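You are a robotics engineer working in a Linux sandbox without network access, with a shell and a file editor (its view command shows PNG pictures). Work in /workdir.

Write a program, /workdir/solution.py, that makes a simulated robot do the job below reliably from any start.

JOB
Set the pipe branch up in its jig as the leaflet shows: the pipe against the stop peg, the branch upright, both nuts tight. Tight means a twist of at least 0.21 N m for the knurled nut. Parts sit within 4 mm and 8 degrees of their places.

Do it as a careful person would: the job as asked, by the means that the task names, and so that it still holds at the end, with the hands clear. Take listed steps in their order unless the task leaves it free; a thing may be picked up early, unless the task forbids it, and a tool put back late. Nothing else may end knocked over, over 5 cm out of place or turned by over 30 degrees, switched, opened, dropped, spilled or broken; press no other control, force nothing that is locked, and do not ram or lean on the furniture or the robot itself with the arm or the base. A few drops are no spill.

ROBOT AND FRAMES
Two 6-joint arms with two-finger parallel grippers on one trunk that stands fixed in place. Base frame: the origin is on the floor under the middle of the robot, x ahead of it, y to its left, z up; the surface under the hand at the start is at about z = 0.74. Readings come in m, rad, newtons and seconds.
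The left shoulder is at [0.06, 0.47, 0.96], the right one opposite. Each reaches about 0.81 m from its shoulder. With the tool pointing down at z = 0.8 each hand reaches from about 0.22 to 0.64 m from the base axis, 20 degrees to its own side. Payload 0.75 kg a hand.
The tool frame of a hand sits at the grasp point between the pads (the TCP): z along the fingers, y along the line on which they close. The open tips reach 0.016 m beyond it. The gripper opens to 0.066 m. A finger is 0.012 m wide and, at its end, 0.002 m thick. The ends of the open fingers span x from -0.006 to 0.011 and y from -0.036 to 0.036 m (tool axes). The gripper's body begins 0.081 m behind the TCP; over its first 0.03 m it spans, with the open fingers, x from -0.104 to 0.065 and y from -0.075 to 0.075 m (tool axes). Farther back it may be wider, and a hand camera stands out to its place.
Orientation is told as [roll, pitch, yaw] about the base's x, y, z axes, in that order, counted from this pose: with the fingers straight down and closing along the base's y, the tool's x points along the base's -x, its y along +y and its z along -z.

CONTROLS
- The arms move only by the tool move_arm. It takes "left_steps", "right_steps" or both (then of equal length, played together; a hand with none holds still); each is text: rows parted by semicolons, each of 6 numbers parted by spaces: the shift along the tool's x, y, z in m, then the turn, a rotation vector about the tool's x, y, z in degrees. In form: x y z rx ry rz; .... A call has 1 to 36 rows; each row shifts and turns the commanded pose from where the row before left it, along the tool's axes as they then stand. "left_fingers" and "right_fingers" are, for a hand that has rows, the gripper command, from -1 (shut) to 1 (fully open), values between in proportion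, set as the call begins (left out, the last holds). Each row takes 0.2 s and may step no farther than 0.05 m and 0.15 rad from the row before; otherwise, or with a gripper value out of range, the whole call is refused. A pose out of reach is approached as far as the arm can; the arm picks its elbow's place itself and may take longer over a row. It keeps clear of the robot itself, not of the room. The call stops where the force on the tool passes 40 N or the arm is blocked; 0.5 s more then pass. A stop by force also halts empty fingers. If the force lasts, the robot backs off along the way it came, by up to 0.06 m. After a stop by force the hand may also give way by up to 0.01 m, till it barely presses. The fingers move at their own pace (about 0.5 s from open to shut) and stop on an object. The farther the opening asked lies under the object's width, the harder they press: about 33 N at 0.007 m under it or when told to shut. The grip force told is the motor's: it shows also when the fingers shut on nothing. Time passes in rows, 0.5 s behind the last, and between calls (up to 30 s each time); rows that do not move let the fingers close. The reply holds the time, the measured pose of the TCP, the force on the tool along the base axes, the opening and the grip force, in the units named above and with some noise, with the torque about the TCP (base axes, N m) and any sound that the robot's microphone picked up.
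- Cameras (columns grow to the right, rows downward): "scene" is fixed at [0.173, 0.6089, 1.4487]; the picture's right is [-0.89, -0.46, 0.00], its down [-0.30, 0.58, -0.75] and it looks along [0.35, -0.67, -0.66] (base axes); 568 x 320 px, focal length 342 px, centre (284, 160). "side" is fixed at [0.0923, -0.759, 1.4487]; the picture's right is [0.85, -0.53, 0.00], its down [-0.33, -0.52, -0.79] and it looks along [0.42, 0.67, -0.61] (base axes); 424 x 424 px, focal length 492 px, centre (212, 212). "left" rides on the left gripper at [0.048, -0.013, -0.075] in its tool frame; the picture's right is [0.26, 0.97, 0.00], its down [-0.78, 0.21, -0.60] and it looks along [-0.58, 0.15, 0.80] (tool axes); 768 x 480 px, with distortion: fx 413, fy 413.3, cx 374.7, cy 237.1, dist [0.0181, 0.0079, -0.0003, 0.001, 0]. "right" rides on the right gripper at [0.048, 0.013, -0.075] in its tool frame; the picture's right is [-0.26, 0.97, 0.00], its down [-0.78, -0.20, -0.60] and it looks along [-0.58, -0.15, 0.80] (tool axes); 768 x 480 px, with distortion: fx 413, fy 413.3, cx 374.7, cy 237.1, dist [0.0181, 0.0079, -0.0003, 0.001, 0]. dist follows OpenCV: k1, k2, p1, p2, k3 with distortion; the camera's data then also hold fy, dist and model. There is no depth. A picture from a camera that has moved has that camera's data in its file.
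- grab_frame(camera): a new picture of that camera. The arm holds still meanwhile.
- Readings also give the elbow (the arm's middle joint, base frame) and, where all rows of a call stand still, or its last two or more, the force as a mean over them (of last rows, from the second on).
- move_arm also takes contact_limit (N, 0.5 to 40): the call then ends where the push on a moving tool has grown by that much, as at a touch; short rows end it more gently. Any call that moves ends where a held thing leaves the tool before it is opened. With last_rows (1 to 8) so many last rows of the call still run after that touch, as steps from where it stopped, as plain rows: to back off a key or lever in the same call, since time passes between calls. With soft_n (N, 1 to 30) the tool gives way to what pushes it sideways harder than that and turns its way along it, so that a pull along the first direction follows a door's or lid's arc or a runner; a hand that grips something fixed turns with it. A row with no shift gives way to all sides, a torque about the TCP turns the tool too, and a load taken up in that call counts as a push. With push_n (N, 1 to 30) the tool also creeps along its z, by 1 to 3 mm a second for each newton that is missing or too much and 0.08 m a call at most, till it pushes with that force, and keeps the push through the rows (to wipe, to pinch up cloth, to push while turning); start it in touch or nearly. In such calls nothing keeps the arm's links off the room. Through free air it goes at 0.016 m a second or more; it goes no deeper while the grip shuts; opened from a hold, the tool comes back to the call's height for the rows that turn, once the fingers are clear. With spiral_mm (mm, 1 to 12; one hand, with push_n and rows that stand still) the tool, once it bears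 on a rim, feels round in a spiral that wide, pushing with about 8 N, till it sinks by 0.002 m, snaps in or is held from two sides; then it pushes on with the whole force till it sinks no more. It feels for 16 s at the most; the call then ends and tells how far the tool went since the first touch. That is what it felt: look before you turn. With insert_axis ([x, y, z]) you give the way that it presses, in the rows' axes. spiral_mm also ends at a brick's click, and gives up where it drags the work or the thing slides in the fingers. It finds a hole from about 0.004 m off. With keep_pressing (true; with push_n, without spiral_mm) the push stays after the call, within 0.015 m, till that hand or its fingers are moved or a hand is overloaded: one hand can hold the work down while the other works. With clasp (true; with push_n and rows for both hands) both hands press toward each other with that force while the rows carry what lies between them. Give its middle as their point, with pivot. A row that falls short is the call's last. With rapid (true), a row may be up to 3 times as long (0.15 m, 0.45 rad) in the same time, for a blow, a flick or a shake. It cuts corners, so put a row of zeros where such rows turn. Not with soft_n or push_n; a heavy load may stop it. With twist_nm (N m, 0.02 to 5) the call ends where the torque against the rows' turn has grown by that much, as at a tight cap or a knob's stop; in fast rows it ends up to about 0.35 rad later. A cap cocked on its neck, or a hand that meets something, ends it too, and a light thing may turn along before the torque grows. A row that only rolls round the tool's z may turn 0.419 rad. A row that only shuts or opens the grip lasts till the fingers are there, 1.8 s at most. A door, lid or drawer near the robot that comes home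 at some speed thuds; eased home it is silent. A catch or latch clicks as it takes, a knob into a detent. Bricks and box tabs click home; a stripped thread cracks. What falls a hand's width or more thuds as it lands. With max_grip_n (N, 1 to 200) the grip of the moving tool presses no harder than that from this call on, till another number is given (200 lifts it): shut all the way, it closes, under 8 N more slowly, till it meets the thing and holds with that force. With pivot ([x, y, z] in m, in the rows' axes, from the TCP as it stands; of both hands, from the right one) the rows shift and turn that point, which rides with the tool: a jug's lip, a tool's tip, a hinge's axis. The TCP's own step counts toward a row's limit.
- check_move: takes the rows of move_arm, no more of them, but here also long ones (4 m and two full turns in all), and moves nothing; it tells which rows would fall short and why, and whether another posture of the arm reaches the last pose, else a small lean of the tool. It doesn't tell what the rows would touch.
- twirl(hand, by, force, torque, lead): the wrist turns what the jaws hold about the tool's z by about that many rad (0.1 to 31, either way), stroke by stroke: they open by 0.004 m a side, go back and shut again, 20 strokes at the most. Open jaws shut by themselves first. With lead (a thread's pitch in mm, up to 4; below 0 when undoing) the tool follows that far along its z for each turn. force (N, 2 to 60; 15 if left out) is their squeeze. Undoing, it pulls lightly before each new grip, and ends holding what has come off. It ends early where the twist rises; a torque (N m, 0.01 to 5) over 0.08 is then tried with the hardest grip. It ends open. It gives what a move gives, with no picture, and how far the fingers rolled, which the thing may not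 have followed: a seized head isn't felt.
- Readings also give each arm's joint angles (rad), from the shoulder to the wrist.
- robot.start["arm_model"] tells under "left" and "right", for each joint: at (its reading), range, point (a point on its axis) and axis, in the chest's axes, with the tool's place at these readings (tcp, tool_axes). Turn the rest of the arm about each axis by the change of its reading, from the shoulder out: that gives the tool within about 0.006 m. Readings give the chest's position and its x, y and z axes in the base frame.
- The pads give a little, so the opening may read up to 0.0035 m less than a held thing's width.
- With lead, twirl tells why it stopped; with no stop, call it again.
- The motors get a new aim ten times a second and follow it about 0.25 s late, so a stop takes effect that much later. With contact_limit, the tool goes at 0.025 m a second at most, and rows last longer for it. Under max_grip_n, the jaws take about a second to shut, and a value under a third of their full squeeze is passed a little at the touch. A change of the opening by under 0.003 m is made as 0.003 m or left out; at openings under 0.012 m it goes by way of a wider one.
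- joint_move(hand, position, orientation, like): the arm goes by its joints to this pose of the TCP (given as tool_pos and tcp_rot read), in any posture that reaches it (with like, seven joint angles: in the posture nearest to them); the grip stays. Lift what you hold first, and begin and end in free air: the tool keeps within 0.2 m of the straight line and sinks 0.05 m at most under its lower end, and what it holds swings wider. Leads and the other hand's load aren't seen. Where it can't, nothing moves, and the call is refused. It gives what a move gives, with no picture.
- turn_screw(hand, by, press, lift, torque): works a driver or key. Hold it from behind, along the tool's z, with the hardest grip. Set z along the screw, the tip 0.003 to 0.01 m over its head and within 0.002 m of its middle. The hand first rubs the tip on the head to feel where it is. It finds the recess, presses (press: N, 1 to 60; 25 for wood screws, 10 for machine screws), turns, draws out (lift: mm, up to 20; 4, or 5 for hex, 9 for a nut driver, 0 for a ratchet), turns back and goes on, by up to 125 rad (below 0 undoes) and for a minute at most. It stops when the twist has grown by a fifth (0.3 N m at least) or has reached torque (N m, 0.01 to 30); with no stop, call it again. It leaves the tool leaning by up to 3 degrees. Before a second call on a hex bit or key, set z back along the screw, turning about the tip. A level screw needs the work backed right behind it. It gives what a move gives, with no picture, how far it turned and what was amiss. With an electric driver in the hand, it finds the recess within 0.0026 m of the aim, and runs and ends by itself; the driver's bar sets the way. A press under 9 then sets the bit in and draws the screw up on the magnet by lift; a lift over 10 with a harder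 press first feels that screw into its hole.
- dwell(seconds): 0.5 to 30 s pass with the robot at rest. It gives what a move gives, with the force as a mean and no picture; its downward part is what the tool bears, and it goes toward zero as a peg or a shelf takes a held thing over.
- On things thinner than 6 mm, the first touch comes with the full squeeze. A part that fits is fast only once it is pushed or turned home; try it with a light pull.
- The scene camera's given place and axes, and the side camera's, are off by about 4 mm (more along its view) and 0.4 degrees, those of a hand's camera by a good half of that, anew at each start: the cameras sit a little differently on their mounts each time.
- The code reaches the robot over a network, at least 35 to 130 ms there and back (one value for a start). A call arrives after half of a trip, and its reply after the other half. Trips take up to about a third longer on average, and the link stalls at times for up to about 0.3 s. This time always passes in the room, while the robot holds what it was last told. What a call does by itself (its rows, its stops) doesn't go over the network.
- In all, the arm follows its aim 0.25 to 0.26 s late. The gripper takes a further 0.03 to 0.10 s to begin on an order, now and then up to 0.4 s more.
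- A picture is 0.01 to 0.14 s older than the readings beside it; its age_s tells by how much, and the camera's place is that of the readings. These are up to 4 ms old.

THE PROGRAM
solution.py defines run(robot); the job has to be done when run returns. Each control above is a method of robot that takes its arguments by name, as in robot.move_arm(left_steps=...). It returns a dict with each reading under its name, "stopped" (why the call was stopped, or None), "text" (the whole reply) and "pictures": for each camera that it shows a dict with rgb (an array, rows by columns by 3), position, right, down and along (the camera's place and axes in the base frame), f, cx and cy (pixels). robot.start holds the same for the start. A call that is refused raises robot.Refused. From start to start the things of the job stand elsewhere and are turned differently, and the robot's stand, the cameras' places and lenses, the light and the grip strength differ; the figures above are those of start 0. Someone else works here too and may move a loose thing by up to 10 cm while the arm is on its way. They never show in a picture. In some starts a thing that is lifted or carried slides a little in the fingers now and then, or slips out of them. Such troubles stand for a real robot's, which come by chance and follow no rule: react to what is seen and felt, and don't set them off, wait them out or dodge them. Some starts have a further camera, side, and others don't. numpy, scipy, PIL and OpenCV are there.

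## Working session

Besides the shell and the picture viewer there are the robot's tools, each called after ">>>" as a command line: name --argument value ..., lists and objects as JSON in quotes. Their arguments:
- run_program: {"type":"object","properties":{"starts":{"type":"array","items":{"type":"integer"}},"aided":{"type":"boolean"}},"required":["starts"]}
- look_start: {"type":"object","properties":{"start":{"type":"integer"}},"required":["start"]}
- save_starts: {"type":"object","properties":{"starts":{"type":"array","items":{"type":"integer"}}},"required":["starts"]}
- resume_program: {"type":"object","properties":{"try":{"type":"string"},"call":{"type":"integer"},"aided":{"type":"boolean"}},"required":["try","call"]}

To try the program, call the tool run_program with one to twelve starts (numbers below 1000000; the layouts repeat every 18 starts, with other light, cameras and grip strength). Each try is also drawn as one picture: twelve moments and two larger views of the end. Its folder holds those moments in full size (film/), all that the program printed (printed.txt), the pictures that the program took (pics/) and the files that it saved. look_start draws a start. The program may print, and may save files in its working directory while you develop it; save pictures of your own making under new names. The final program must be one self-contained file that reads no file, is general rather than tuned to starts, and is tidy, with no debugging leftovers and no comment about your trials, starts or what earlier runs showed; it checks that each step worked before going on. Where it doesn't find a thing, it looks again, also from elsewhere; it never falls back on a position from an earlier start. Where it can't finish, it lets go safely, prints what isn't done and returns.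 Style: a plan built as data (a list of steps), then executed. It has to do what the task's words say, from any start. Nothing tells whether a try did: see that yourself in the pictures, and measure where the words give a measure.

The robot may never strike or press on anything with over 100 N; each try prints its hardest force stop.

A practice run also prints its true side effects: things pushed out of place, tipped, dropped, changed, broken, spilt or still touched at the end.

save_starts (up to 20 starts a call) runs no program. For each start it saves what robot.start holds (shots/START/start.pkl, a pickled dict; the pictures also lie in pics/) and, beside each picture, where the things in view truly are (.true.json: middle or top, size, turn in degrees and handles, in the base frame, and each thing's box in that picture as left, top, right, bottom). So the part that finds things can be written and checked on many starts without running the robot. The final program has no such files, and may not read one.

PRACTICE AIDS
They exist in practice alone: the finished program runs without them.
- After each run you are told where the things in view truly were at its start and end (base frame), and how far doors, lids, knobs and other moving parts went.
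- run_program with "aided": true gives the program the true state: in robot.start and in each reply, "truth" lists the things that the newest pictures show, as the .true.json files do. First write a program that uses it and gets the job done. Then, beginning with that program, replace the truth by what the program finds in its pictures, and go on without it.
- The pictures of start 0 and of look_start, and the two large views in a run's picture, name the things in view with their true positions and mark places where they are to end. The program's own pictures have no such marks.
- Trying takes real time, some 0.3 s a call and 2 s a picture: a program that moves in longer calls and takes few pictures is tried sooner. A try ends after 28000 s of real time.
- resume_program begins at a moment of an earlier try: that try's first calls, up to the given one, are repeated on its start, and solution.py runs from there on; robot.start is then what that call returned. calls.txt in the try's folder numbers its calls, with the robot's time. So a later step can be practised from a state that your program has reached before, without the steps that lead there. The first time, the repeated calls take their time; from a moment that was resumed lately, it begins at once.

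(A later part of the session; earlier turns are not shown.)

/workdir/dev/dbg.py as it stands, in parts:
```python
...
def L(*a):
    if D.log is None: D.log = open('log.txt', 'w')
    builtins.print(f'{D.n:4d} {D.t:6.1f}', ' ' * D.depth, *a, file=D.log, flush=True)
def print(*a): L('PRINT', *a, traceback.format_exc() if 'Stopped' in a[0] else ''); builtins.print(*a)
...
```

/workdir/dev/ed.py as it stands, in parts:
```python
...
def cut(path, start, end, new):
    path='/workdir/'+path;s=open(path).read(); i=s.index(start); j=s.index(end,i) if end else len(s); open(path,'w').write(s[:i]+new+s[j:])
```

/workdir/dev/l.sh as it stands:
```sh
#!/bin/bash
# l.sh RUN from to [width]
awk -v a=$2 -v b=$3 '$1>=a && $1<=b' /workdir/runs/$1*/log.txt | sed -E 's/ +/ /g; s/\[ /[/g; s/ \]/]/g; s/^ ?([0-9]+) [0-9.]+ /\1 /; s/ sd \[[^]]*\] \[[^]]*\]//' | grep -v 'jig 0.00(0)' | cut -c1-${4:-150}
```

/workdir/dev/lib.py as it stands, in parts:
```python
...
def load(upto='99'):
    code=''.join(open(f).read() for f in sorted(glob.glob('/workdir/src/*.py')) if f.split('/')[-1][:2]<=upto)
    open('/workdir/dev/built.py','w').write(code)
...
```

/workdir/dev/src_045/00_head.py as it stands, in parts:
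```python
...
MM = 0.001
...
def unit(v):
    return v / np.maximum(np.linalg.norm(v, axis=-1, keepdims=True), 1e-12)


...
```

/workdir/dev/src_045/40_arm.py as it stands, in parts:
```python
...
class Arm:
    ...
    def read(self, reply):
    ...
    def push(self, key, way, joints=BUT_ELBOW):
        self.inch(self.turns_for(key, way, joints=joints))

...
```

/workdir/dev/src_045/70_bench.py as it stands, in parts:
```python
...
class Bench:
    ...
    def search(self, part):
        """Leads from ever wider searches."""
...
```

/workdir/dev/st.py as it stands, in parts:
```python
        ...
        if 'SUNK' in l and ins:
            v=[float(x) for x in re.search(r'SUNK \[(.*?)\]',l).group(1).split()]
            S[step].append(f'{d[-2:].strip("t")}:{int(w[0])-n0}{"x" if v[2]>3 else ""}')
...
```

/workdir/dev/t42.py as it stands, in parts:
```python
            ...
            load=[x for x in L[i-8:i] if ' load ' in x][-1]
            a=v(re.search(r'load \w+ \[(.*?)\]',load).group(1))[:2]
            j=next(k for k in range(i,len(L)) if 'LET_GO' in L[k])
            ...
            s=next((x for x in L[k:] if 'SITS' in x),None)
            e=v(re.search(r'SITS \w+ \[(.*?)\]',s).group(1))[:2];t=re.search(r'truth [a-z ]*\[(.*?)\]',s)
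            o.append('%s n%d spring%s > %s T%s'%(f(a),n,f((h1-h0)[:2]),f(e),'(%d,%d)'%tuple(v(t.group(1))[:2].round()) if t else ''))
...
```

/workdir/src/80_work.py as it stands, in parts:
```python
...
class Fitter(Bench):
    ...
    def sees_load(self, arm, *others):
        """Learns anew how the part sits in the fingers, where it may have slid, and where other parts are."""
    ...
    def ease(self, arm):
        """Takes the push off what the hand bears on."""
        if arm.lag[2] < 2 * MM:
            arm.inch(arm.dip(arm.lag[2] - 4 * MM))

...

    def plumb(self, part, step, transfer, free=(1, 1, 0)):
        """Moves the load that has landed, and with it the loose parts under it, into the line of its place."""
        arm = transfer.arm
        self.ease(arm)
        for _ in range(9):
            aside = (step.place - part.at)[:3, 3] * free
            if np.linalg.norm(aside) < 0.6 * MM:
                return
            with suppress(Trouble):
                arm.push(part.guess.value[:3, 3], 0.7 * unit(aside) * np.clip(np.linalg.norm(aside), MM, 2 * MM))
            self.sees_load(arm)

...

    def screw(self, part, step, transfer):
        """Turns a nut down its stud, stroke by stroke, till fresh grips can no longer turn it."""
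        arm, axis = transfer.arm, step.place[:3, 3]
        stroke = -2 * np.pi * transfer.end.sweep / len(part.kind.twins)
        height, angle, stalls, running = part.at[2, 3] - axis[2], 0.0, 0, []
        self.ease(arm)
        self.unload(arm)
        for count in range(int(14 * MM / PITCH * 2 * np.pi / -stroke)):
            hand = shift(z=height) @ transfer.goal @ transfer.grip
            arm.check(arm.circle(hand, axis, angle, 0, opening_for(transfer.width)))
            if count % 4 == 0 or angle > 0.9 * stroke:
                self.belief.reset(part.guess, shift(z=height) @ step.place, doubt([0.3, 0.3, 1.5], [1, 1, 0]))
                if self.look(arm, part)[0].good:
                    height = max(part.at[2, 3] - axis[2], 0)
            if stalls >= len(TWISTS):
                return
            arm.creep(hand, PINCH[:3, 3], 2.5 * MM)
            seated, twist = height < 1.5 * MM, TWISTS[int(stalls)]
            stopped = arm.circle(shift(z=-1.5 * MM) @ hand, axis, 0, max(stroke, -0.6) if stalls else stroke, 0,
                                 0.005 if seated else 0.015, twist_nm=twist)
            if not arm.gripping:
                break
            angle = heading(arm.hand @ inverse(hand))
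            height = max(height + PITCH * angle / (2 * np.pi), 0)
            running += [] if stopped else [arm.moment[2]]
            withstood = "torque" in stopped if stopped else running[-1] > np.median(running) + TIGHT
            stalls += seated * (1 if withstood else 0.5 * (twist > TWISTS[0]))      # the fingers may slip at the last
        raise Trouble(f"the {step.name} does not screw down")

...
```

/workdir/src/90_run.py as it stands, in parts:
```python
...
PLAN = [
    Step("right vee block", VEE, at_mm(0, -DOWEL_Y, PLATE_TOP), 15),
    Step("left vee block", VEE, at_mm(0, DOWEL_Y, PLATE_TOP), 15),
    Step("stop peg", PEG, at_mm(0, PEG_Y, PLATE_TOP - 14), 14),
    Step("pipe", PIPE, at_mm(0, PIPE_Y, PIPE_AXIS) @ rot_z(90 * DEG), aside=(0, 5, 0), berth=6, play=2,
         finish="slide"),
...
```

>>> run_program --starts '[131,134,143,110,111,118,61,63]' --aided true

```text
start 131: the program ran to its end; ended at 2017 s after 912 calls; force stops 0; side effects: none; picture: runs/045_start131/film.png
truly, at the start (base frame, m): vee block middle [0.32, 0.022, 0.757], turned -1.0 degrees; clamp strap middle [0.714, -0.251, 0.745], turned -94.0 degrees; vee block middle [0.405, 0.036, 0.757], turned 174.0 degrees; clamp strap middle [0.555, -0.311, 0.745], turned 27.0 degrees; drilled pipe middle [0.459, -0.285, 0.767], turned -10.0 degrees; stop peg middle [0.641, 0.269, 0.771], turned 131.0 degrees; branch saddle middle [0.313, 0.221, 0.755], turned 92.0 degrees; short branch pipe middle [0.546, 0.273, 0.77], turned 128.0 degrees; pipe flange middle [0.472, 0.383, 0.749], turned 149.0 degrees; knurled nut middle [0.407, 0.176, 0.748], turned -159.0 degrees; knurled nut middle [0.597, 0.27, 0.748], turned 94.0 degrees
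truly, at the end (base frame, m): vee block middle [0.521, 0.138, 0.773], turned 90.0 degrees; clamp strap middle [0.555, -0.02, 0.824], turned -90.0 degrees; vee block middle [0.521, -0.058, 0.773], turned 90.0 degrees; clamp strap middle [0.555, 0.099, 0.824], turned -90.0 degrees; drilled pipe middle [0.521, 0.039, 0.798], turned 90.0 degrees; stop peg middle [0.521, -0.089, 0.773], turned 124.0 degrees; branch saddle middle [0.521, 0.039, 0.826], turned -90.0 degrees; short branch pipe middle [0.521, 0.039, 0.857], turned 99.0 degrees; pipe flange middle [0.521, 0.039, 0.884], turned 180.0 degrees; knurled nut middle [0.557, -0.02, 0.837], turned -99.0 degrees; knurled nut middle [0.557, 0.1, 0.837], turned 80.0 degrees; square tube leg middle [0.515, 0.54, 0.795], turned -90.0 degrees; scrap tray middle [0.531, -0.5, 0.754], turned -90.0 degrees
The pipe branch is set up in its jig.

start 134: the program ran to its end; ended at 2278 s after 1056 calls; force stops 0; side effects: none; picture: runs/045_start134/film.png
truly, at the start (base frame, m): vee block middle [0.682, -0.307, 0.757], turned -173.0 degrees; clamp strap middle [0.341, -0.168, 0.745], turned -88.0 degrees; vee block middle [0.348, -0.049, 0.757], turned 145.0 degrees; clamp strap middle [0.755, -0.335, 0.745], turned -5.0 degrees; drilled pipe middle [0.495, -0.364, 0.764], turned 19.0 degrees; stop peg middle [0.546, 0.215, 0.771], turned -43.0 degrees; branch saddle middle [0.397, 0.226, 0.755], turned -29.0 degrees; short branch pipe middle [0.505, 0.281, 0.77], turned 56.0 degrees; pipe flange middle [0.575, 0.373, 0.749], turned 116.0 degrees; knurled nut middle [0.327, 0.066, 0.748], turned -97.0 degrees; knurled nut middle [0.49, 0.36, 0.748], turned 43.0 degrees; square tube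 leg middle [0.515, 0.49, 0.795], turned -90.0 degrees
truly, at the end (base frame, m): vee block middle [0.521, -0.108, 0.773], turned -90.0 degrees; clamp strap middle [0.555, -0.07, 0.824], turned -90.0 degrees; vee block middle [0.521, 0.088, 0.773], turned 90.0 degrees; clamp strap middle [0.554, 0.05, 0.824], turned -90.0 degrees; drilled pipe middle [0.521, -0.012, 0.798], turned -90.0 degrees; stop peg middle [0.521, -0.139, 0.773], turned -34.0 degrees; branch saddle middle [0.521, -0.012, 0.826], turned -90.0 degrees; short branch pipe middle [0.521, -0.012, 0.857], turned -7.0 degrees; pipe flange middle [0.521, -0.012, 0.884], turned 0.0 degrees; knurled nut middle [0.557, -0.07, 0.837], turned -99.0 degrees; knurled nut middle [0.557, 0.05, 0.837], turned 10.0 degrees; square tube leg middle [0.515, 0.49, 0.795], turned -90.0 degrees; scrap tray middle [0.531, -0.55, 0.754], turned -90.0 degrees
The pipe branch is set up in its jig.

start 143: the program ran to its end; ended at 1825 s after 832 calls; force stops 0; side effects: none; picture: runs/045_start143/film.png
truly, at the start (base frame, m): vee block middle [0.325, -0.047, 0.757], turned 164.0 degrees; clamp strap middle [0.574, -0.338, 0.745], turned 15.0 degrees; vee block middle [0.523, -0.166, 0.757], turned -76.0 degrees; clamp strap middle [0.308, -0.2, 0.745], turned 135.0 degrees; drilled pipe middle [0.437, -0.244, 0.764], turned 0.0 degrees; stop peg middle [0.617, 0.385, 0.771], turned -80.0 degrees; branch saddle middle [0.356, 0.297, 0.755], turned 98.0 degrees; short branch pipe middle [0.517, 0.258, 0.77], turned 67.0 degrees; pipe flange middle [0.5, 0.326, 0.749], turned -173.0 degrees; knurled nut middle [0.356, 0.161, 0.748], turned -9.0 degrees; knurled nut middle [0.457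, 0.249, 0.748], turned -104.0 degrees
truly, at the end (base frame, m): vee block middle [0.471, 0.138, 0.773], turned -90.0 degrees; clamp strap middle [0.505, -0.019, 0.824], turned -90.0 degrees; vee block middle [0.471, -0.058, 0.773], turned -90.0 degrees; clamp strap middle [0.504, 0.099, 0.824], turned -89.0 degrees; drilled pipe middle [0.471, 0.039, 0.798], turned -90.0 degrees; stop peg middle [0.471, -0.089, 0.773], turned -101.0 degrees; branch saddle middle [0.471, 0.039, 0.826], turned 90.0 degrees; short branch pipe middle [0.471, 0.039, 0.857], turned 54.0 degrees; pipe flange middle [0.471, 0.039, 0.884], turned 180.0 degrees; knurled nut middle [0.507, 0.1, 0.837], turned 27.0 degrees; knurled nut middle [0.507, -0.02, 0.837], turned -133.0 degrees; square tube leg middle [0.465, 0.54, 0.795], turned -90.0 degrees; scrap tray middle [0.481, -0.5, 0.754], turned -90.0 degrees; square tube leg middle [0.555, 0.54, 0.795], turned -90.0 degrees; short apron middle [0.52, 0.614, 0.769], turned 0.0 degrees
The pipe branch is set up in its jig.

start 110: the program ran to its end; ended at 2326 s after 1026 calls; force stops 0; side effects: none; picture: runs/045_start110/film.png
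truly, at the start (base frame, m): vee block middle [0.392, -0.4, 0.757], turned 162.0 degrees; clamp strap middle [0.427, -0.316, 0.745], turned -91.0 degrees; vee block middle [0.566, -0.351, 0.757], turned 152.0 degrees; clamp strap middle [0.576, -0.238, 0.745], turned 92.0 degrees; drilled pipe middle [0.486, -0.325, 0.774], turned -90.0 degrees; stop peg middle [0.608, 0.263, 0.771], turned -173.0 degrees; branch saddle middle [0.409, 0.002, 0.755], turned -28.0 degrees; short branch pipe middle [0.678, 0.207, 0.77], turned 10.0 degrees; pipe flange middle [0.331, 0.214, 0.749], turned 2.0 degrees; knurled nut middle [0.552, 0.238, 0.748], turned 58.0 degrees; knurled nut middle [0.58, 0.338, 0.748], turned 41.0 degrees; square tube leg middle [0.395, 0.795, 0.795], turned -90.0 degrees; square tube leg middle [0.395, 0.885, 0.795], turned -90.0 degrees; cross rib middle [0.57, 0.666, 0.769], turned 0.0 degrees; short apron middle [0.57, 0.632, 0.769], turned 0.0 degrees; square tube leg middle [0.515, 0.49, 0.795], turned -90.0 degrees
truly, at the end (base frame, m): vee block middle [0.521, 0.088, 0.773], turned 90.0 degrees; clamp strap middle [0.555, 0.05, 0.824], turned -90.0 degrees; vee block middle [0.521, -0.108, 0.773], turned 90.0 degrees; clamp strap middle [0.554, -0.07, 0.824], turned -90.0 degrees; drilled pipe middle [0.521, -0.011, 0.798], turned 90.0 degrees; stop peg middle [0.521, -0.139, 0.773], turned 112.0 degrees; branch saddle middle [0.521, -0.011, 0.826], turned -91.0 degrees; short branch pipe middle [0.521, -0.011, 0.857], turned -5.0 degrees; pipe flange middle [0.521, -0.011, 0.884], turned -180.0 degrees; knurled nut middle [0.557, 0.05, 0.837], turned 15.0 degrees; knurled nut middle [0.557, -0.07, 0.837], turned -18.0 degrees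; square tube leg middle [0.515, 0.49, 0.795], turned -90.0 degrees
The pipe branch is set up in its jig.

start 111: the program ran to its end; ended at 2001 s after 926 calls; force stops 0; side effects: none; picture: runs/045_start111/film.png
truly, at the start (base frame, m): vee block middle [0.376, -0.185, 0.757], turned -84.0 degrees; clamp strap middle [0.345, -0.061, 0.745], turned -152.0 degrees; vee block middle [0.688, -0.276, 0.757], turned -105.0 degrees; clamp strap middle [0.549, -0.205, 0.745], turned -116.0 degrees; drilled pipe middle [0.486, -0.325, 0.774], turned -90.0 degrees; stop peg middle [0.589, 0.177, 0.771], turned 38.0 degrees; branch saddle middle [0.67, 0.157, 0.755], turned 113.0 degrees; short branch pipe middle [0.537, 0.222, 0.77], turned 113.0 degrees; pipe flange middle [0.394, 0.072, 0.749], turned -162.0 degrees; knurled nut middle [0.335, 0.191, 0.748], turned 147.0 degrees; knurled nut middle [0.546, 0.297, 0.748], turned 138.0 degrees
truly, at the end (base frame, m): vee block middle [0.521, 0.088, 0.773], turned 90.0 degrees; clamp strap middle [0.555, -0.069, 0.824], turned -90.0 degrees; vee block middle [0.521, -0.108, 0.773], turned -90.0 degrees; clamp strap middle [0.554, 0.05, 0.824], turned -89.0 degrees; drilled pipe middle [0.521, -0.011, 0.798], turned -90.0 degrees; stop peg middle [0.521, -0.139, 0.773], turned 34.0 degrees; branch saddle middle [0.521, -0.011, 0.826], turned 90.0 degrees; short branch pipe middle [0.522, -0.011, 0.857], turned 127.0 degrees; pipe flange middle [0.521, -0.01, 0.884], turned 180.0 degrees; knurled nut middle [0.557, 0.05, 0.837], turned -132.0 degrees; knurled nut middle [0.557, -0.07, 0.837], turned 125.0 degrees; square tube leg middle [0.515, 0.49, 0.795], turned -90.0 degrees
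The pipe branch is set up in its jig.

start 118: the program ran to its end; ended at 2510 s after 1244 calls; force stops 0; side effects: none; picture: runs/045_start118/film.png
truly, at the start (base frame, m): vee block middle [0.33, -0.11, 0.757], turned 53.0 degrees; clamp strap middle [0.669, -0.293, 0.745], turned -170.0 degrees; vee block middle [0.304, -0.319, 0.757], turned -170.0 degrees; clamp strap middle [0.57, -0.448, 0.745], turned -101.0 degrees; drilled pipe middle [0.58, -0.349, 0.767], turned -87.0 degrees; stop peg middle [0.582, 0.258, 0.771], turned -36.0 degrees; branch saddle middle [0.317, 0.269, 0.755], turned -109.0 degrees; short branch pipe middle [0.656, 0.162, 0.77], turned 156.0 degrees; pipe flange middle [0.479, 0.257, 0.749], turned 33.0 degrees; knurled nut middle [0.343, 0.066, 0.748], turned 130.0 degrees; knurled nut middle [0.519, 0.36, 0.748], turned 132.0 degrees; square tube leg middle [0.515, 0.49, 0.795], turned -90.0 degrees
truly, at the end (base frame, m): vee block middle [0.521, -0.108, 0.773], turned -90.0 degrees; clamp strap middle [0.555, 0.05, 0.824], turned -89.0 degrees; vee block middle [0.521, 0.088, 0.773], turned 90.0 degrees; clamp strap middle [0.555, -0.07, 0.824], turned -90.0 degrees; drilled pipe middle [0.521, -0.009, 0.798], turned -90.0 degrees; stop peg middle [0.521, -0.138, 0.773], turned -34.0 degrees; branch saddle middle [0.521, -0.01, 0.826], turned 90.0 degrees; short branch pipe middle [0.521, -0.01, 0.857], turned 94.0 degrees; pipe flange middle [0.521, -0.01, 0.884], turned 90.0 degrees; knurled nut middle [0.557, -0.07, 0.837], turned 130.0 degrees; knurled nut middle [0.557, 0.05, 0.837], turned 124.0 degrees; square tube leg middle [0.515, 0.49, 0.795], turned -90.0 degrees; scrap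 tray middle [0.531, -0.55, 0.754], turned -90.0 degrees
The pipe branch is set up in its jig.

start 61: the program ran to its end; ended at 1822 s after 819 calls; force stops 0; side effects: none; picture: runs/045_start61/film.png
truly, at the start (base frame, m): vee block middle [0.338, -0.061, 0.757], turned 12.0 degrees; clamp strap middle [0.517, -0.352, 0.745], turned 87.0 degrees; vee block middle [0.587, -0.27, 0.757], turned 18.0 degrees; clamp strap middle [0.346, -0.4, 0.745], turned 89.0 degrees; drilled pipe middle [0.434, -0.427, 0.767], turned 173.0 degrees; stop peg middle [0.505, 0.195, 0.771], turned 85.0 degrees; branch saddle middle [0.601, 0.098, 0.755], turned 156.0 degrees; short branch pipe middle [0.59, -0.003, 0.77], turned 105.0 degrees; pipe flange middle [0.695, 0.186, 0.749], turned -71.0 degrees; knurled nut middle [0.26, 0.009, 0.748], turned 145.0 degrees; knurled nut middle [0.344, 0.257, 0.748], turned -133.0 degrees; square tube leg middle [0.465, 0.44, 0.795], turned -90.0 degrees; square tube leg middle [0.555, 0.44, 0.795], turned -90.0 degrees
truly, at the end (base frame, m): vee block middle [0.471, 0.038, 0.773], turned 90.0 degrees; clamp strap middle [0.505, -0.119, 0.824], turned -90.0 degrees; vee block middle [0.471, -0.158, 0.773], turned 90.0 degrees; clamp strap middle [0.505, 0.0, 0.824], turned -90.0 degrees; drilled pipe middle [0.471, -0.059, 0.798], turned 90.0 degrees; branch saddle middle [0.471, -0.059, 0.826], turned 90.0 degrees; short branch pipe middle [0.47, -0.059, 0.857], turned 46.0 degrees; pipe flange middle [0.471, -0.059, 0.884], turned -90.0 degrees; knurled nut middle [0.507, 0.0, 0.837], turned 71.0 degrees; knurled nut middle [0.507, -0.12, 0.837], turned 163.0 degrees; square tube leg middle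 [0.465, 0.44, 0.795], turned -90.0 degrees; square tube leg middle [0.345, 0.745, 0.795], turned -90.0 degrees; short apron middle [0.52, 0.514, 0.769], turned 0.0 degrees; cross rib middle [0.52, 0.548, 0.769], turned 0.0 degrees; square tube leg middle [0.555, 0.44, 0.795], turned -90.0 degrees; scrap tray middle [0.481, -0.6, 0.754], turned -90.0 degrees
The pipe branch is set up in its jig.

start 63: the program ran to its end; ended at 1824 s after 837 calls; force stops 0; side effects: none; picture: runs/045_start63/film.png
truly, at the start (base frame, m): vee block middle [0.712, -0.378, 0.757], turned 95.0 degrees; clamp strap middle [0.395, -0.147, 0.745], turned -71.0 degrees; vee block middle [0.397, -0.288, 0.757], turned -173.0 degrees; clamp strap middle [0.571, -0.259, 0.745], turned 93.0 degrees; drilled pipe middle [0.486, -0.325, 0.774], turned -90.0 degrees; stop peg middle [0.581, 0.216, 0.771], turned 95.0 degrees; branch saddle middle [0.356, 0.016, 0.755], turned -130.0 degrees; short branch pipe middle [0.475, 0.268, 0.77], turned -104.0 degrees; pipe flange middle [0.382, 0.273, 0.749], turned -68.0 degrees; knurled nut middle [0.414, 0.102, 0.748], turned 143.0 degrees; knurled nut middle [0.534, 0.363, 0.748], turned -65.0 degrees
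truly, at the end (base frame, m): vee block middle [0.521, -0.108, 0.773], turned 90.0 degrees; clamp strap middle [0.555, -0.069, 0.824], turned -90.0 degrees; vee block middle [0.521, 0.088, 0.773], turned -90.0 degrees; clamp strap middle [0.555, 0.049, 0.824], turned -90.0 degrees; drilled pipe middle [0.521, -0.011, 0.798], turned -90.0 degrees; stop peg middle [0.521, -0.139, 0.773], turned 79.0 degrees; branch saddle middle [0.521, -0.011, 0.826], turned -90.0 degrees; short branch pipe middle [0.521, -0.011, 0.857], turned -87.0 degrees; pipe flange middle [0.521, -0.011, 0.884], turned 180.0 degrees; knurled nut middle [0.557, 0.05, 0.837], turned 146.0 degrees; knurled nut middle [0.557, -0.07, 0.837], turned -121.0 degrees; square tube leg middle [0.515, 0.49, 0.795], turned -90.0 degrees
The pipe branch is set up in its jig.
```

```bash
cd /workdir && cp -r src dev/src_045 && python dev/t42.py 3,4 045; grep -E 'SEEN (stop peg|pipe)|REVIEW' runs/045_start61/log.txt | cut -c1-200; for s in 118 61; do echo == $s; grep -E 'STEP [3-9]|STEP 10|SITS.*(drilled|saddle)|SEEN (saddle|pipe)|!!|SOUND' runs/045_start$s/log.txt | sed -E 's/ +/ /g; s/ \(real.*//; s/ err \[[^]]*\]//' | cut -c1-130; done
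```

```text
110 (0.1,-1.2) n0 spring(-0.8,0.0) > (-0.0,-1.3) T(0,-1) | (0.2,0.4) n9 spring(-0.7,-0.4) > (0.1,-1.0) T(0,-1)
111 (0.5,0.6) n7 spring(0.8,1.1) > (0.3,-1.2) T(0,-2) | (0.2,-1.5) n1 spring(0.0,0.6) > (0.2,-2.0) T(0,-2)
118 (0.3,0.0) n1 spring(0.2,-0.9) > (0.2,-0.4) T(0,-1) | (0.7,-1.6) n9 spring(-1.0,2.1) > (0.8,0.7) T(0,1)
131 (0.0,1.2) n7 spring(-0.2,-0.3) > (-0.5,-0.6) T(0,-1) | (-0.7,-2.3) n7 spring(-0.6,3.4) > (0.3,-1.0) T(0,-1)
134 (0.2,0.7) n1 spring(-0.1,-0.3) > (0.1,-0.2) T(0,-1) | (0.7,-3.0) n5 spring(0.0,1.2) > (0.6,-1.6) T(0,-1)
143 (-0.1,-2.3) n4 spring(1.1,1.3) > (-0.4,-0.7) T(0,-1) | (0.3,-1.8) n6 spring(-0.2,0.9) > (-0.1,-1.1) T(0,-1)
61 (0.3,0.2) n5 spring(0.0,0.0) > (0.3,-1.4) T(0,-2) | (0.4,-2.7) n9 spring(0.3,-0.4) > (-0.2,1.7) T(0,2)
63 (0.3,0.2) n1 spring(1.8,-3.2) > (0.2,-1.4) T(0,-2) | (0.9,-0.9) n0 spring(0.7,0.9) > (0.8,-0.6) T(0,-1)
 812 1798.4   SEEN stop peg False [  -0.4 -128.6    2.9] h30.3 l0.5 | truth stop peg [   0. -129.   33.] err [-0.2  0.6  0.8] yaw 84.0 tilt 0
 817 1810.3   SEEN stop peg True [  -0.  -128.7    1.7] h30.3 l0.5 | truth stop peg [   0. -129.   33.] err [-0.3  0.3 -0.4] yaw 84.0 tilt 0
 817 1810.3  REVIEW [] 0.6/0.5 0.6/0.7 0.5/0.5 1.2/1.1 2.4/0.7 0.8/0.4 0.8/0.2 0.5/0.6 0.4/0.5 1.8/0.7 1.5/0.4
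== 118
 118 221.0 !! go: the left arm was stopped: stopped in row 17 (left hand): the held thing left the tool; the commanded pose is now
 118 221.0 !! bring: the left arm was stopped: stopped in row 17 (left hand): the held thing left the tool; the commanded pose is 
 118 221.0 !! insert: the left arm was stopped: stopped in row 17 (left hand): the held thing left the tool; the commanded pose is
 165 303.7 !! go: the left arm was stopped: stopped in row 7 (left hand): the held thing left the tool; the commanded pose is now 
 165 303.7 !! bring: the left arm was stopped: stopped in row 7 (left hand): the held thing left the tool; the commanded pose is n
 165 303.7 !! set_down: the left arm was stopped: stopped in row 7 (left hand): the held thing left the tool; the commanded pose i
 224 406.6 !! glide: the left arm was stopped: stopped in row 8 (left hand): the held thing left the tool; the commanded pose is n
 224 406.6 !! pick: the left arm was stopped: stopped in row 8 (left hand): the held thing left the tool; the commanded pose is no
 338 584.6 ===== STEP 3 pipe
 374 645.4 SITS True [ 0.2 -0.4 58.3] h90.0 l0.3 | truth drilled pipe [ 0. -1. 58.] yaw -90.0 tilt 0
 374 645.4 ===== STEP 4 saddle
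 432 739.7 SEEN saddle True [ 0.8 0.7 70.6] h-88.8 l0.1 | truth branch saddle [ 0. 1. 86.] yaw 93.0 tilt 0
 432 739.7 SITS True [ 0.8 0.7 70.6] h-88.8 l0.1 | truth branch saddle [ 0. 1. 86.] yaw 93.0 tilt 0
 432 739.7 ===== STEP 5 right strap
 528 903.0 ===== STEP 6 left strap
 679 1173.2 ===== STEP 7 right nut
 802 1598.6 ===== STEP 8 left nut
 925 2027.0 ===== STEP 9 branch pipe
 929 2034.9 SEEN saddle True [ 0.9 0.6 70.8] h-88.7 l0.1 | truth branch saddle [ 0. 1. 86.] yaw 92.0 tilt 0
1049 2183.1 !! insert: the branch pipe does not go into its place
1056 2189.6 !! bring: the branch pipe is not to be seen in the fingers
1056 2189.6 !! set_down: the branch pipe is not to be seen in the fingers
1058 2195.0 !! go: the left arm was stopped: stopped in row 1 (left hand): the held thing left the tool; the commanded pose is now
1058 2195.0 !! bring: the left arm was stopped: stopped in row 1 (left hand): the held thing left the tool; the commanded pose is 
1058 2195.0 !! set_down: the left arm was stopped: stopped in row 1 (left hand): the held thing left the tool; the commanded pose 
1065 2207.8 SEEN saddle True [ 1. 0.5 70.9] h-89.1 l0.2 | truth branch saddle [ 0. 1. 86.] yaw 91.0 tilt 0
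1139 2313.2 ===== STEP 10 flange
== 61
 33 48.2 ===== STEP 9 branch pipe
 212 371.7 ===== STEP 3 pipe
 253 432.1 SITS True [ 0.3 -1.4 58.4] h-90.0 l0.8 | truth drilled pipe [ 0. -2. 58.] yaw 90.0 tilt 1
 253 432.1 ===== STEP 4 saddle
 313 542.5 SEEN saddle True [-0.2 1.7 70.6] h-90.5 l0.1 | truth branch saddle [ 0. 2. 86.] yaw 90.0 tilt 0
 313 542.5 SITS True [-0.2 1.7 70.6] h-90.5 l0.1 | truth branch saddle [ 0. 2. 86.] yaw 90.0 tilt 0
 313 542.5 ===== STEP 5 right strap
 352 612.8 ===== STEP 6 left strap
 418 720.6 ===== STEP 7 right nut
 576 1199.5 ===== STEP 8 left nut
 695 1621.4 ===== STEP 9 branch pipe
 699 1628.5 SEEN saddle True [-0.5 1.7 70.4] h-90.5 l0.3 | truth branch saddle [ 0. 2. 86.] yaw 90.0 tilt 0
 749 1688.4 ===== STEP 10 flange
```

```bash
cd /workdir && for s in 61 118; do echo == $s; dev/l.sh 045_start$s 0 2000 250 | sed -n '/STEP 4/,/STEP 5/p' | sed -n '/SUNK/,$p' | grep -E 'load|inch|SUNK|SITS|fingers' | sed -E 's/\(.*\)>\([^)]*\)//; s/ err \[[^]]*\]//; s/truth branch saddle/T/; s/tilt[0-9]+ roll-?[0-9]+ //; s/ yaw.*//; s/ w [0-9.]+//; s/ h-?[0-9.]+ / /' | cut -c1-100 | tail -23; done
```

```text
== 61
287 SUNK [0.1 -0.3 0.2] Fz 9.6
288 load True [0.4 -2.7 71.1] l0.1 | T [0. -3. 86.]
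289 inch  [0.7 -0.5 86.4] lag [0.9 -1. 5.9] F [-0.9 1.8 8.7]
290 load True [0.4 -2.7 71.2] l0.1 | T [0. -3. 86.]
291 inch  [0.7 -0.6 86.5] lag [1.1 0.2 5.8] F [2.2 -2.4 7.8]
292 load True [0.4 -2.7 71.2] l0.1 | T [0. -3. 86.]
293 inch  [0.1 -0.1 86.5] lag [1.4 0.8 5.6] F [0.6 -1.8 4.9]
294 load True [0.2 -1.7 71.2] l0.2 | T [0. -2. 86.]
295 inch  [0.4 0.4 86.4] lag [1.3 1.4 5.8] F [6. -8.1 7.9]
296 load True [0.2 -1.7 71.1] l0.3 | T [0. -2. 86.]
297 inch  [0. 0.2 86.9] lag [1.4 2. 5.7] F [3.2 -4.8 3.1]
298 load True [0.2 -1.5 71.1] l0.3 | T [0. -2. 86.]
299 inch  [1.2 1.1 86.9] lag [1.5 2.6 5.7] F [2.5 -4.4 3.8]
300 load True [0.2 -1.5 71.2] l0.3 | T [0. -1. 86.]
301 inch  [0.4 1.6 87.4] lag [2.1 1.9 5.9] F [-0.7 0.2 1.9]
302 load True [-0.3 0.3 71.2] l0.5 | T [0. 1. 86.]
303 inch  [0.5 3.6 86.5] lag [1.8 -0. 5.6] F [-2.2 1.5 6.6]
304 load True [-0.2 1.5 71.2] l0.4 | T [0. 2. 86.]
305 inch  [0.3 4.2 86.6] lag [1.8 -1.4 5.6] F [-3.6 3.6 4.1]
306 load True [-0.2 1.6 71.1] l0.3 | T [0. 2. 86.]
307 fingers 0.06 grip 0.1 -> [0.6 3.8 86.7] lag [1.6 -1.4 5.] F [2.6 -3.3 -0.1]
313 SITS True [-0.2 1.7 70.6] l0.1 | T [0. 2. 86.]
== 118
406 SUNK [1.7 -1.1 1.] Fz 7.6
407 load True [0.7 -1.6 71.5] l0.3 | T [0. -1. 86.]
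408 inch  [2.3 -1.2 89.4] lag [1.8 -0.4 3.5] F [0.2 1.1 7.9]
409 load True [0.7 -1.6 71.5] l0.3 | T [0. -1. 86.]
410 inch  [2. -0.9 88.6] lag [1.8 0.2 3.5] F [-1.7 0.2 8.4]
411 load True [0.7 -1.5 71.5] l0.4 | T [0. -1. 86.]
412 inch  [2. -0.8 88.6] lag [1.8 0.8 3.6] F [-0.4 -1.5 9.5]
413 load True [0.7 -1.5 71.5] l0.4 | T [0. -1. 86.]
414 inch  [1.7 -0.8 88.5] lag [1.9 1.4 3.4] F [-6.1 6.5 3.3]
415 load True [0.7 -1.4 71.4] l0.6 | T [0. -1. 86.]
416 inch  [1.9 -1.4 88.8] lag [1.8 2.1 3.5] F [3.6 -5.4 9.7]
417 load True [0.8 -1.4 71.4] l0.5 | T [0. -1. 86.]
418 inch  [1.8 -1.6 89.4] lag [1.9 2.7 3.5] F [5.2 -6.6 9.1]
419 load True [0.8 -1.4 71.4] l0.5 | T [0. -1. 86.]
420 inch  [1.5 -1. 88.4] lag [2. 3.2 3.4] F [5.9 -7.8 9.8]
421 load True [0.7 -1.4 71.4] l0.4 | T [0. -1. 86.]
422 inch  [1.6 1. 89.2] lag [2.6 1.6 3.7] F [-3.5 4.4 2.3]
423 load True [0.2 1.2 71.3] l0.8 | T [0. 1. 86.]
424 inch  [1.5 1.1 87.7] lag [2.1 0.7 3.8] F [1.3 -2.9 11.2]
425 load True [0.3 1.1 71.2] l0.6 | T [0. 1. 86.]
426 fingers 0.06 grip 0.1 -> [0.5 3.2 84.1] lag [2.7 -1.4 7.5] F [-1. 0. 1.3]
432 SITS True [0.8 0.7 70.6] l0.1 | T [0. 1. 86.]
```

```bash
cd /workdir && dev/l.sh 045_start118 929 1139 250 | grep -E 'PLAN|load|SUNK|crept|SITS|inspected|!!' | sed -E 's/ err \[[^]]*\]//; s/truth short branch pipe/T/; s/ yaw -?[0-9.]+//; s/ h-?[0-9.]+ / /; s/ goal.*//' | cut -c1-100 | awk 'NR<=48'
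```

```text
933 inspected True [135.3 171.7 -0.2] l0.2 | T [135. 172. 30.] tilt 0
933 PLAN left final c1.9 w21 [135.5 171.7 39.8] tilt37 roll-0 > [0.9 -0. 127.3] tilt38 roll0
939 crept 0.6 1.7
942 load True [136.5 173.5 39.9] l0.9 | T [137. 173. 70.] tilt 1
944 load True [-1.3 -0.7 128.2] l0.6 | T [-1. -1. 158.] tilt 0
946 load True [1. -2.4 111.1] l0.9 | T [1. -2. 141.] tilt 1
954 crept 0.3 1.0
957 load True [1.6 -0.7 101.1] l0.3 | T [2. -1. 131.] tilt 0
957 SUNK [0.7 -0.6 13.8] Fz 5.7
958 load True [1.6 -0.6 101.1] l0.3 | T [2. -1. 131.] tilt 0
961 load True [1.4 -0.6 131.7] l0.1 | T [2. -1. 162.] tilt 0
963 load True [2.7 -0.7 110.9] l0.5 | T [3. -0. 141.] tilt 1
975 crept 0.5 1.9
980 load True [2.3 -1.3 101.1] l0.4 | T [2. -1. 131.] tilt 1
980 SUNK [1.4 -1.3 13.8] Fz 5.7
981 load True [2. -1.3 101.2] l0.4 | T [2. -1. 131.] tilt 1
984 load True [1.1 -1.3 129.] l0.2 | T [1. -1. 159.] tilt 0
986 load True [2.1 -2.4 110.8] l0.8 | T [2. -2. 141.] tilt 1
990 crept 0.3 2.1
996 load True [1.7 -1.6 101.2] l0.2 | T [2. -2. 131.] tilt 1
996 SUNK [0.2 -1.1 13.9] Fz 6.9
997 load True [1.6 -1.6 101.3] l0.2 | T [2. -2. 131.] tilt 1
1000 load True [-0.2 -1.2 128.9] l0.3 | T [0. -1. 159.] tilt 0
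1002 load True [1.5 -0.5 111.] l0.6 | T [1. -0. 141.] tilt 1
1006 crept 0.5 2.5
1012 load True [2.1 0.6 101.1] l0.4 | T [2. 1. 131.] tilt 1
1012 SUNK [1.9 0.2 13.8] Fz 5.7
1013 load True [2.2 0.5 101.1] l0.5 | T [2. -0. 131.] tilt 1
1016 load True [2.5 -2.4 133.2] l0.2 | T [3. -2. 163.] tilt 0
1018 load True [4.2 -2.2 111.3] l0.7 | T [4. -2. 141.] tilt 1
1027 crept 0.3 1.2
1030 load True [4.2 -2.3 101.1] l0.5 | T [4. -2. 131.] tilt 1
1030 SUNK [2.1 -1.4 13.8] Fz 5.9
1031 load True [4.2 -2.4 101.2] l0.6 | T [4. -2. 131.] tilt 1
1034 load True [-0.5 0.4 129.5] l0.3 | T [0. -0. 159.] tilt 0
1036 load True [1.2 -0.2 110.7] l0.8 | T [1. -0. 141.] tilt 1
1041 crept 0.3 1.5
1047 load True [1.7 -0.4 101.1] l0.6 | T [2. -0. 131.] tilt 1
1047 SUNK [2.1 -1.2 13.8] Fz 6.0
1048 load True [1.6 -0.3 101.1] l0.6 | T [2. -0. 131.] tilt 1
1049 !! insert: the branch pipe does not go into its place
1056 load False [135.9 173.3 26.9] l0.3 | T [137. 174. 30.] tilt 0
1056 !! bring: the branch pipe is not to be seen in the fingers
1056 !! set_down: the branch pipe is not to be seen in the fingers
1058 !! go: the left arm was stopped: stopped in row 1 (left hand): the held thing left the tool; th
1058 !! bring: the left arm was stopped: stopped in row 1 (left hand): the held thing left the tool;
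1058 !! set_down: the left arm was stopped: stopped in row 1 (left hand): the held thing left the to
1069 inspected True [137.2 173.6 -0.4] l0.2 | T [137. 174. 30.] tilt 0
```

```bash
cd /workdir/dev && python - <<'EOF'
from ed import *
cut('src/80_work.py','''    def plumb(''','''    def screw(self''','''    def steer(self, arm, place, least, most, pushes):
        """Pushes the load that has landed, and the loose parts under it, till it is seen within bounds of a place."""
        self.ease(arm)
        for _ in range(pushes):
            off = (arm.load.at - place)[:2, 3] / MM
            way = np.r_[np.clip(off, least, most) - off, 0]
            if not way.any():
                return
            with suppress(Trouble):
                arm.push(arm.load.guess.value[:3, 3], unit(way) * min(0.6 + 0.7 * np.linalg.norm(way), 1.4) * MM)
            self.sees_load(arm)

    def plumb(self, part, step, transfer):
        """Sets the branch upright over its place."""
        self.steer(transfer.arm, step.place, (-0.5, -0.6), (0.5, 0.6), 9)

    def slide(self, part, step, transfer):
        """Slides the pipe along its vees till it bears on the peg, held itself or by the saddle that engages it."""
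        self.steer(transfer.arm, step.place, (-np.inf, -1.5), (np.inf, 0.2), 18)

''')
EOF
cd /workdir; cat > dev/t43.py <<'EOF'
"""t43.py RUNPREFIX… : sinks per step"""
import re,sys,glob
for pre in sys.argv[1:]:
  for d in sorted(glob.glob('/workdir/runs/'+pre+'*')):
    t=open(d+'/log.txt').read();o={}
    for k,body in re.findall(r'STEP (\d+) (.*?)(?======|$)',t,re.S):
        o[int(k)]=o.get(int(k),0)+sum(len(re.findall('SUNK',x)) for x in re.findall(r'INSERT(.*?)(?:LET_GO|FREE_HAND)',body,re.S))
    print(d.split('/')[-1][:3],d.split('start')[-1],' '.join(str(o.get(k,'-')) for k in range(11)),end=' | ')
EOF
python dev/t43.py 038 039 043 045; echo; grep -n "def unit" -A3 src/00_head.py
```

```text
038 38 1 1 1 1 1 1 1 1 1 2 1 | 038 42 1 1 1 2 1 1 1 1 1 1 1 | 038 44 1 1 1 1 1 1 1 1 1 2 3 | 038 45 1 1 1 1 2 1 1 1 1 1 1 | 038 50 1 1 1 1 1 1 1 1 1 1 1 | 038 51 1 1 1 1 1 1 1 1 1 6 1 | 038 52 1 1 1 1 1 1 1 1 1 4 1 | 038 53 1 1 1 1 1 1 1 1 1 1 1 | 038 54 1 1 1 1 1 1 1 1 1 1 1 | 039 55 1 1 1 1 1 1 1 1 1 2 1 | 039 56 1 1 1 1 1 1 1 1 1 1 2 | 039 57 1 1 1 1 1 1 1 1 1 2 1 | 039 58 1 1 1 1 1 1 1 1 1 1 1 | 039 59 1 0 1 1 1 1 1 1 1 1 2 | 039 60 1 1 1 1 1 1 1 1 1 3 3 | 039 61 1 1 1 1 3 1 1 1 1 1 4 | 039 62 1 1 1 1 1 1 1 1 1 4 1 | 039 63 1 1 1 1 1 1 1 1 1 1 1 | 043 118 1 1 1 1 1 1 1 1 1 7 2 | 043 120 1 1 1 1 2 1 1 1 1 16 1 | 043 123 1 1 1 1 1 1 1 1 1 1 1 | 043 126 1 1 1 1 1 1 1 1 1 2 1 | 043 130 1 1 1 1 1 1 1 1 1 1 1 | 043 131 1 1 1 1 5 1 1 1 1 6 1 | 043 134 1 1 1 1 1 1 1 1 1 6 1 | 043 143 1 1 1 1 1 1 1 1 1 1 1 | 045 110 1 1 1 1 1 1 1 1 1 2 1 | 045 111 1 1 1 1 1 1 1 1 1 1 1 | 045 118 1 1 1 1 1 1 1 1 1 8 4 | 045 131 1 1 1 1 3 1 1 1 1 4 1 | 045 134 1 1 1 1 1 1 1 1 1 2 1 | 045 143 1 1 1 1 1 1 1 1 1 1 1 | 045 61 1 1 1 1 1 1 2 1 1 1 1 | 045 63 1 1 1 1 1 1 1 1 1 2 1 | 
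90:def unit(v):
91-    return v / np.maximum(np.linalg.norm(v, axis=-1, keepdims=True), 1e-12)
92-
93-
```

```bash
cd /workdir; cat > dev/t44.py <<'EOF'
"""t44.py RUNPREFIX… : branch landings"""
import re,sys,glob,numpy as np
def v(s): return np.array(s.split(),float)
R=[]
for pre in sys.argv[1:]:
  for d in sorted(glob.glob('/workdir/runs/'+pre+'*')):
    t=open(d+'/log.txt').read();body=t[t.rindex('STEP 9'):].split('STEP 10')[0];sad=None;crept=None;L=body.splitlines();first=True
    for i,l in enumerate(L):
        m=re.search(r'SEEN saddle True \[(.*?)\]',l)
        if m: sad=v(m.group(1))[:2]
        m=re.search(r'PLAN (\w+)',l)
        if m: arm=m.group(1)
        m=re.search(r'SUNK \[(.*?)\]',l)
        if m and sad is not None:
            s=v(m.group(1));ld=[x for x in L[:i] if ' load ' in x][-1]
            at=v(re.search(r'load \w+ \[(.*?)\]',ld).group(1))
            if s[2]>12 and s[2]<15:
                T=v(re.search(r'truth [a-z ]*\[(.*?)\]',ld).group(1))[:2]
                sg=np.array([1,-1 if arm=='left' else 1])
                R.append((*(s[:2]*sg),*((at[:2]-s[:2]-sad)*sg),*((at[:2]-sad)*sg),*((T-at[:2])*sg)))
R=np.array(R);np.set_printoptions(precision=1,suppress=True,linewidth=160)
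print(len(R),'misses; (x, outward y): landing-goal, goal-saddle, landing-saddle, truth-est');print(R.mean(0));print(R.std(0));print(np.sort(np.hypot(R[:,4],R[:,5])));print(np.sort(np.hypot(R[:,0],R[:,1])))
EOF
python dev/t44.py 038 039 043 045; dev/l.sh 043_start120 0 3000 250 | sed -n '/STEP 9/,/STEP 10/p' | sed -n '/INSERT/,$p' | grep -E 'load|inch|SUNK|crept|SINK|\] saddle' | sed -E 's/ err \[[^]]*\]//; s/truth short branch pipe/T/; s/tilt[0-9]+ roll-?[0-9]+ //; s/ yaw.*//; s/ w [0-9.]+//; s/ h-?[0-9.]+ / /; s/step \[[^]]*\] \[[^]]*\]//' | cut -c1-110 | head -34
```

```text
62 misses; (x, outward y): landing-goal, goal-saddle, landing-saddle, truth-est
[1.1 1.2 0.2 0.7 1.3 2.  0.  0.1]
[0.8 0.9 1.  1.2 1.2 1.4 0.4 0.4]
[1.2 1.3 1.5 1.6 1.7 1.7 1.7 1.7 1.8 1.8 2.1 2.1 2.2 2.2 2.3 2.3 2.3 2.3 2.3 2.4 2.4 2.4 2.4 2.5 2.5 2.6 2.6 2.6 2.6 2.6 2.7 2.7 2.8 2.8 2.8 2.8 2.8 2.9 2.9
 2.9 3.  3.  3.  3.1 3.1 3.2 3.3 3.5 3.6 3.6 3.8 3.8 3.9 4.  4.2 4.2 4.3 4.4 4.5 4.5 4.7 4.9]
[0.6 0.8 0.8 0.9 0.9 0.9 1.1 1.1 1.1 1.1 1.2 1.2 1.2 1.3 1.4 1.4 1.4 1.6 1.6 1.6 1.6 1.7 1.7 1.7 1.7 1.8 1.8 1.8 1.9 1.9 1.9 1.9 2.  2.  2.  2.1 2.1 2.1 2.1
 2.2 2.2 2.2 2.3 2.3 2.4 2.4 2.5 2.5 2.5 2.5 2.6 2.6 2.6 2.7 2.8 2.8 2.9 3.  3.  3.1 3.3 3.5]
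711 [711] saddle 0.74(81)  -> [0.6 -1.4 70.6] l0.3
711 load True [-0.6 -1.5 131.4] l0.2 | T [0. -2. 161.]
713 [713] saddle 0.53(121)  -> [0.6 -1.4 70.7] l0.5
713 load True [2.7 -5.3 112.1] l1.2 | T [2. -5. 142.]
714 inch (-1 9 0 2 6 -0)>(-2 9 12 -0 8 -2) [0.3 -0.7 139.9] lag [1.6 -2.6 9.8] F [-4.9 7.7 -0.9]
715 inch (0 0 0 2 -10 2)>(0 0 1 0 -14 0) [1.9 -2.7 140.5] lag [0.9 -2.5 9.9] F [0.6 -0.2 1.1]
716 inch (1 0 0 -1 2 1)>(0 0 0 0 0 0) [1.9 -2.7 140.5] lag [0.1 -2.8 9.9] F [-0.1 0.2 -0.9]
717 inch (1 0 0 -1 2 1)>(2 0 0 0 -2 1) [1.2 -3.9 140.7] lag [-0.3 -2.6 10.] F [-0.5 -0.8 -0.2]
718 inch (-1 0 0 0 3 -1)>(0 0 0 0 0 2) [1.2 -3.9 140.7] lag [-0.3 -1.9 10.] F [0.5 -0.2 2.6]
719 inch (-1 0 0 0 3 -1)>(0 2 -1 2 7 0) [0.1 -3.2 139.2] lag [0.4 -1.7 9.6] F [-3.3 3.6 3.1]
720 inch (-1 0 0 1 -1 -2)>(0 0 -4 0 9 0) [-0.4 -2.6 140.] lag [1.7 -2.3 9.7] F [-5.8 7. -1.7]
721 inch (-1 0 0 1 -6 -2)>(0 2 -2 0 -2 0) [0. -3.1 139.6] lag [2.7 -2.1 10.2] F [-5.3 5.1 -0.8]
722 inch (-1 0 0 1 -3 -2)>(-2 0 0 1 0 -2) [0.9 -2.4 139.6] lag [3.5 -1.9 10.4] F [-3.7 3.3 0.]
723 inch (0 0 0 -0 -2 0)>(0 2 -3 0 0 -1) [1.2 -2.8 139.5] lag [2.9 -2.4 10.7] F [-6.2 7.3 -1.3]
723 crept 0.1 1.0
723 SINK
724 inch (0 6 0 0 0 0)>(0 -2 3 0 -11 0) [2.2 -4.1 140.4] lag [1.6 -1. 6.8] F [1.3 -1.3 1.1]
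725 inch (0 3 0 0 6 0)>(-1 0 2 0 -5 0) [3.1 -4.1 140.1] lag [0.3 0. 4.7] F [1.6 -2.6 6.8]
726 load True [2.4 -5.2 101.4] l0.5 | T [3. -5. 131.]
726 SUNK [1.9 -2.9 14.1] Fz 6.8
727 load True [2.3 -5.2 101.4] l0.6 | T [3. -5. 131.]
730 [730] saddle 0.69(70)  -> [0.5 -1.5 70.7] l0.5
730 load True [1.8 -1.7 129.5] l0.2 | T [2. -2. 159.]
732 [732] saddle 0.65(97)  -> [0.5 -1.5 70.6] l0.6
732 load True [2.6 -5.9 116.6] l1.3 | T [2. -6. 146.]
733 inch (-1 52 0 -0 5 -2)>(1 -4 28 -7 -15 3) [1.1 -2.9 148.1] lag [0.6 -1.9 5.6] F [1.2 -0.9 0.9]
734 inch (-1 8 0 5 -4 -4)>(0 11 0 2 1 -7) [0.2 -2.4 141.] lag [2. -2.5 8.2] F [-1.9 2.8 -0.2]
735 inch (-0 0 0 0 -5 -0)>(0 1 -1 0 -3 0) [0.7 -3. 140.9] lag [1.9 -2.5 9.2] F [-1.7 0.8 0.2]
735 crept 0.4 2.6
735 SINK
736 inch (0 3 0 0 0 0)>(0 2 1 2 -2 0) [0.4 -3.3 139.4] lag [1.6 -2. 7.4] F [-0.4 -0.4 3.]
737 inch (0 3 0 0 0 0)>(0 0 0 0 -3 0) [0.8 -3.7 139.6] lag [1.2 -1. 5.5] F [-2.9 3.7 1.6]
738 inch (-1 3 0 0 2 -1)>(0 0 0 0 0 0) [0.8 -3.7 139.6] lag [1.3 -0.6 3.5] F [0.5 -0.5 6.4]
739 load True [0.6 -4.6 101.5] l0.4 | T [1. -5. 131.]
```

```bash
cd /workdir; cat > dev/t45.py <<'EOF'
"""t45.py RUNPREFIX… : misses of saddle and flange, as (x, outward y, height)"""
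import re,sys,glob,numpy as np
for k,low in ((4,4),(10,5)):
  o=[]
  for pre in sys.argv[1:]:
    for d in sorted(glob.glob('/workdir/runs/'+pre+'*')):
      t=open(d+'/log.txt').read()
      if 'STEP %d '%k not in t: continue
      body=t[t.rindex('STEP %d '%k):].split('=====')[0]
      for arm,b in re.findall(r'PLAN (\w+) final(.*?)(?=PLAN|$)',body,re.S):
        for s in re.findall(r'SUNK \[(.*?)\]',b.split('FREE_HAND')[0]):
            s=np.array(s.split(),float)*[1,-1 if arm=='left' else 1,1]
            if s[2]>low: o.append('%.1f,%.1f,%.0f'%tuple(s))
  print(k,' | '.join(o))
EOF
python dev/t45.py 036 038 039 042 043 044 045
```

```text
4 0.1,1.3,8 | 0.0,1.4,8 | 0.1,0.0,8 | 0.2,0.8,8 | 0.2,1.1,8 | -0.5,1.5,8 | -1.5,2.5,8 | -0.2,2.5,8 | 0.6,2.2,8 | 1.0,2.0,8 | 0.8,0.9,8 | -0.4,1.9,8 | 0.8,1.5,8 | 2.3,2.2,8 | 0.5,1.1,8 | 0.3,1.0,8 | -0.5,1.9,8 | 0.7,1.8,8
10 0.7,0.8,13 | 0.6,0.6,12 | 0.6,0.2,12 | 1.3,1.4,12 | 0.2,1.5,12 | 0.3,0.4,12 | 0.8,0.9,12 | 1.9,1.0,12 | 0.1,1.6,12 | 0.2,2.0,12 | 0.1,1.5,12 | 1.4,1.0,12 | 1.1,0.7,12 | 1.5,0.7,12
```

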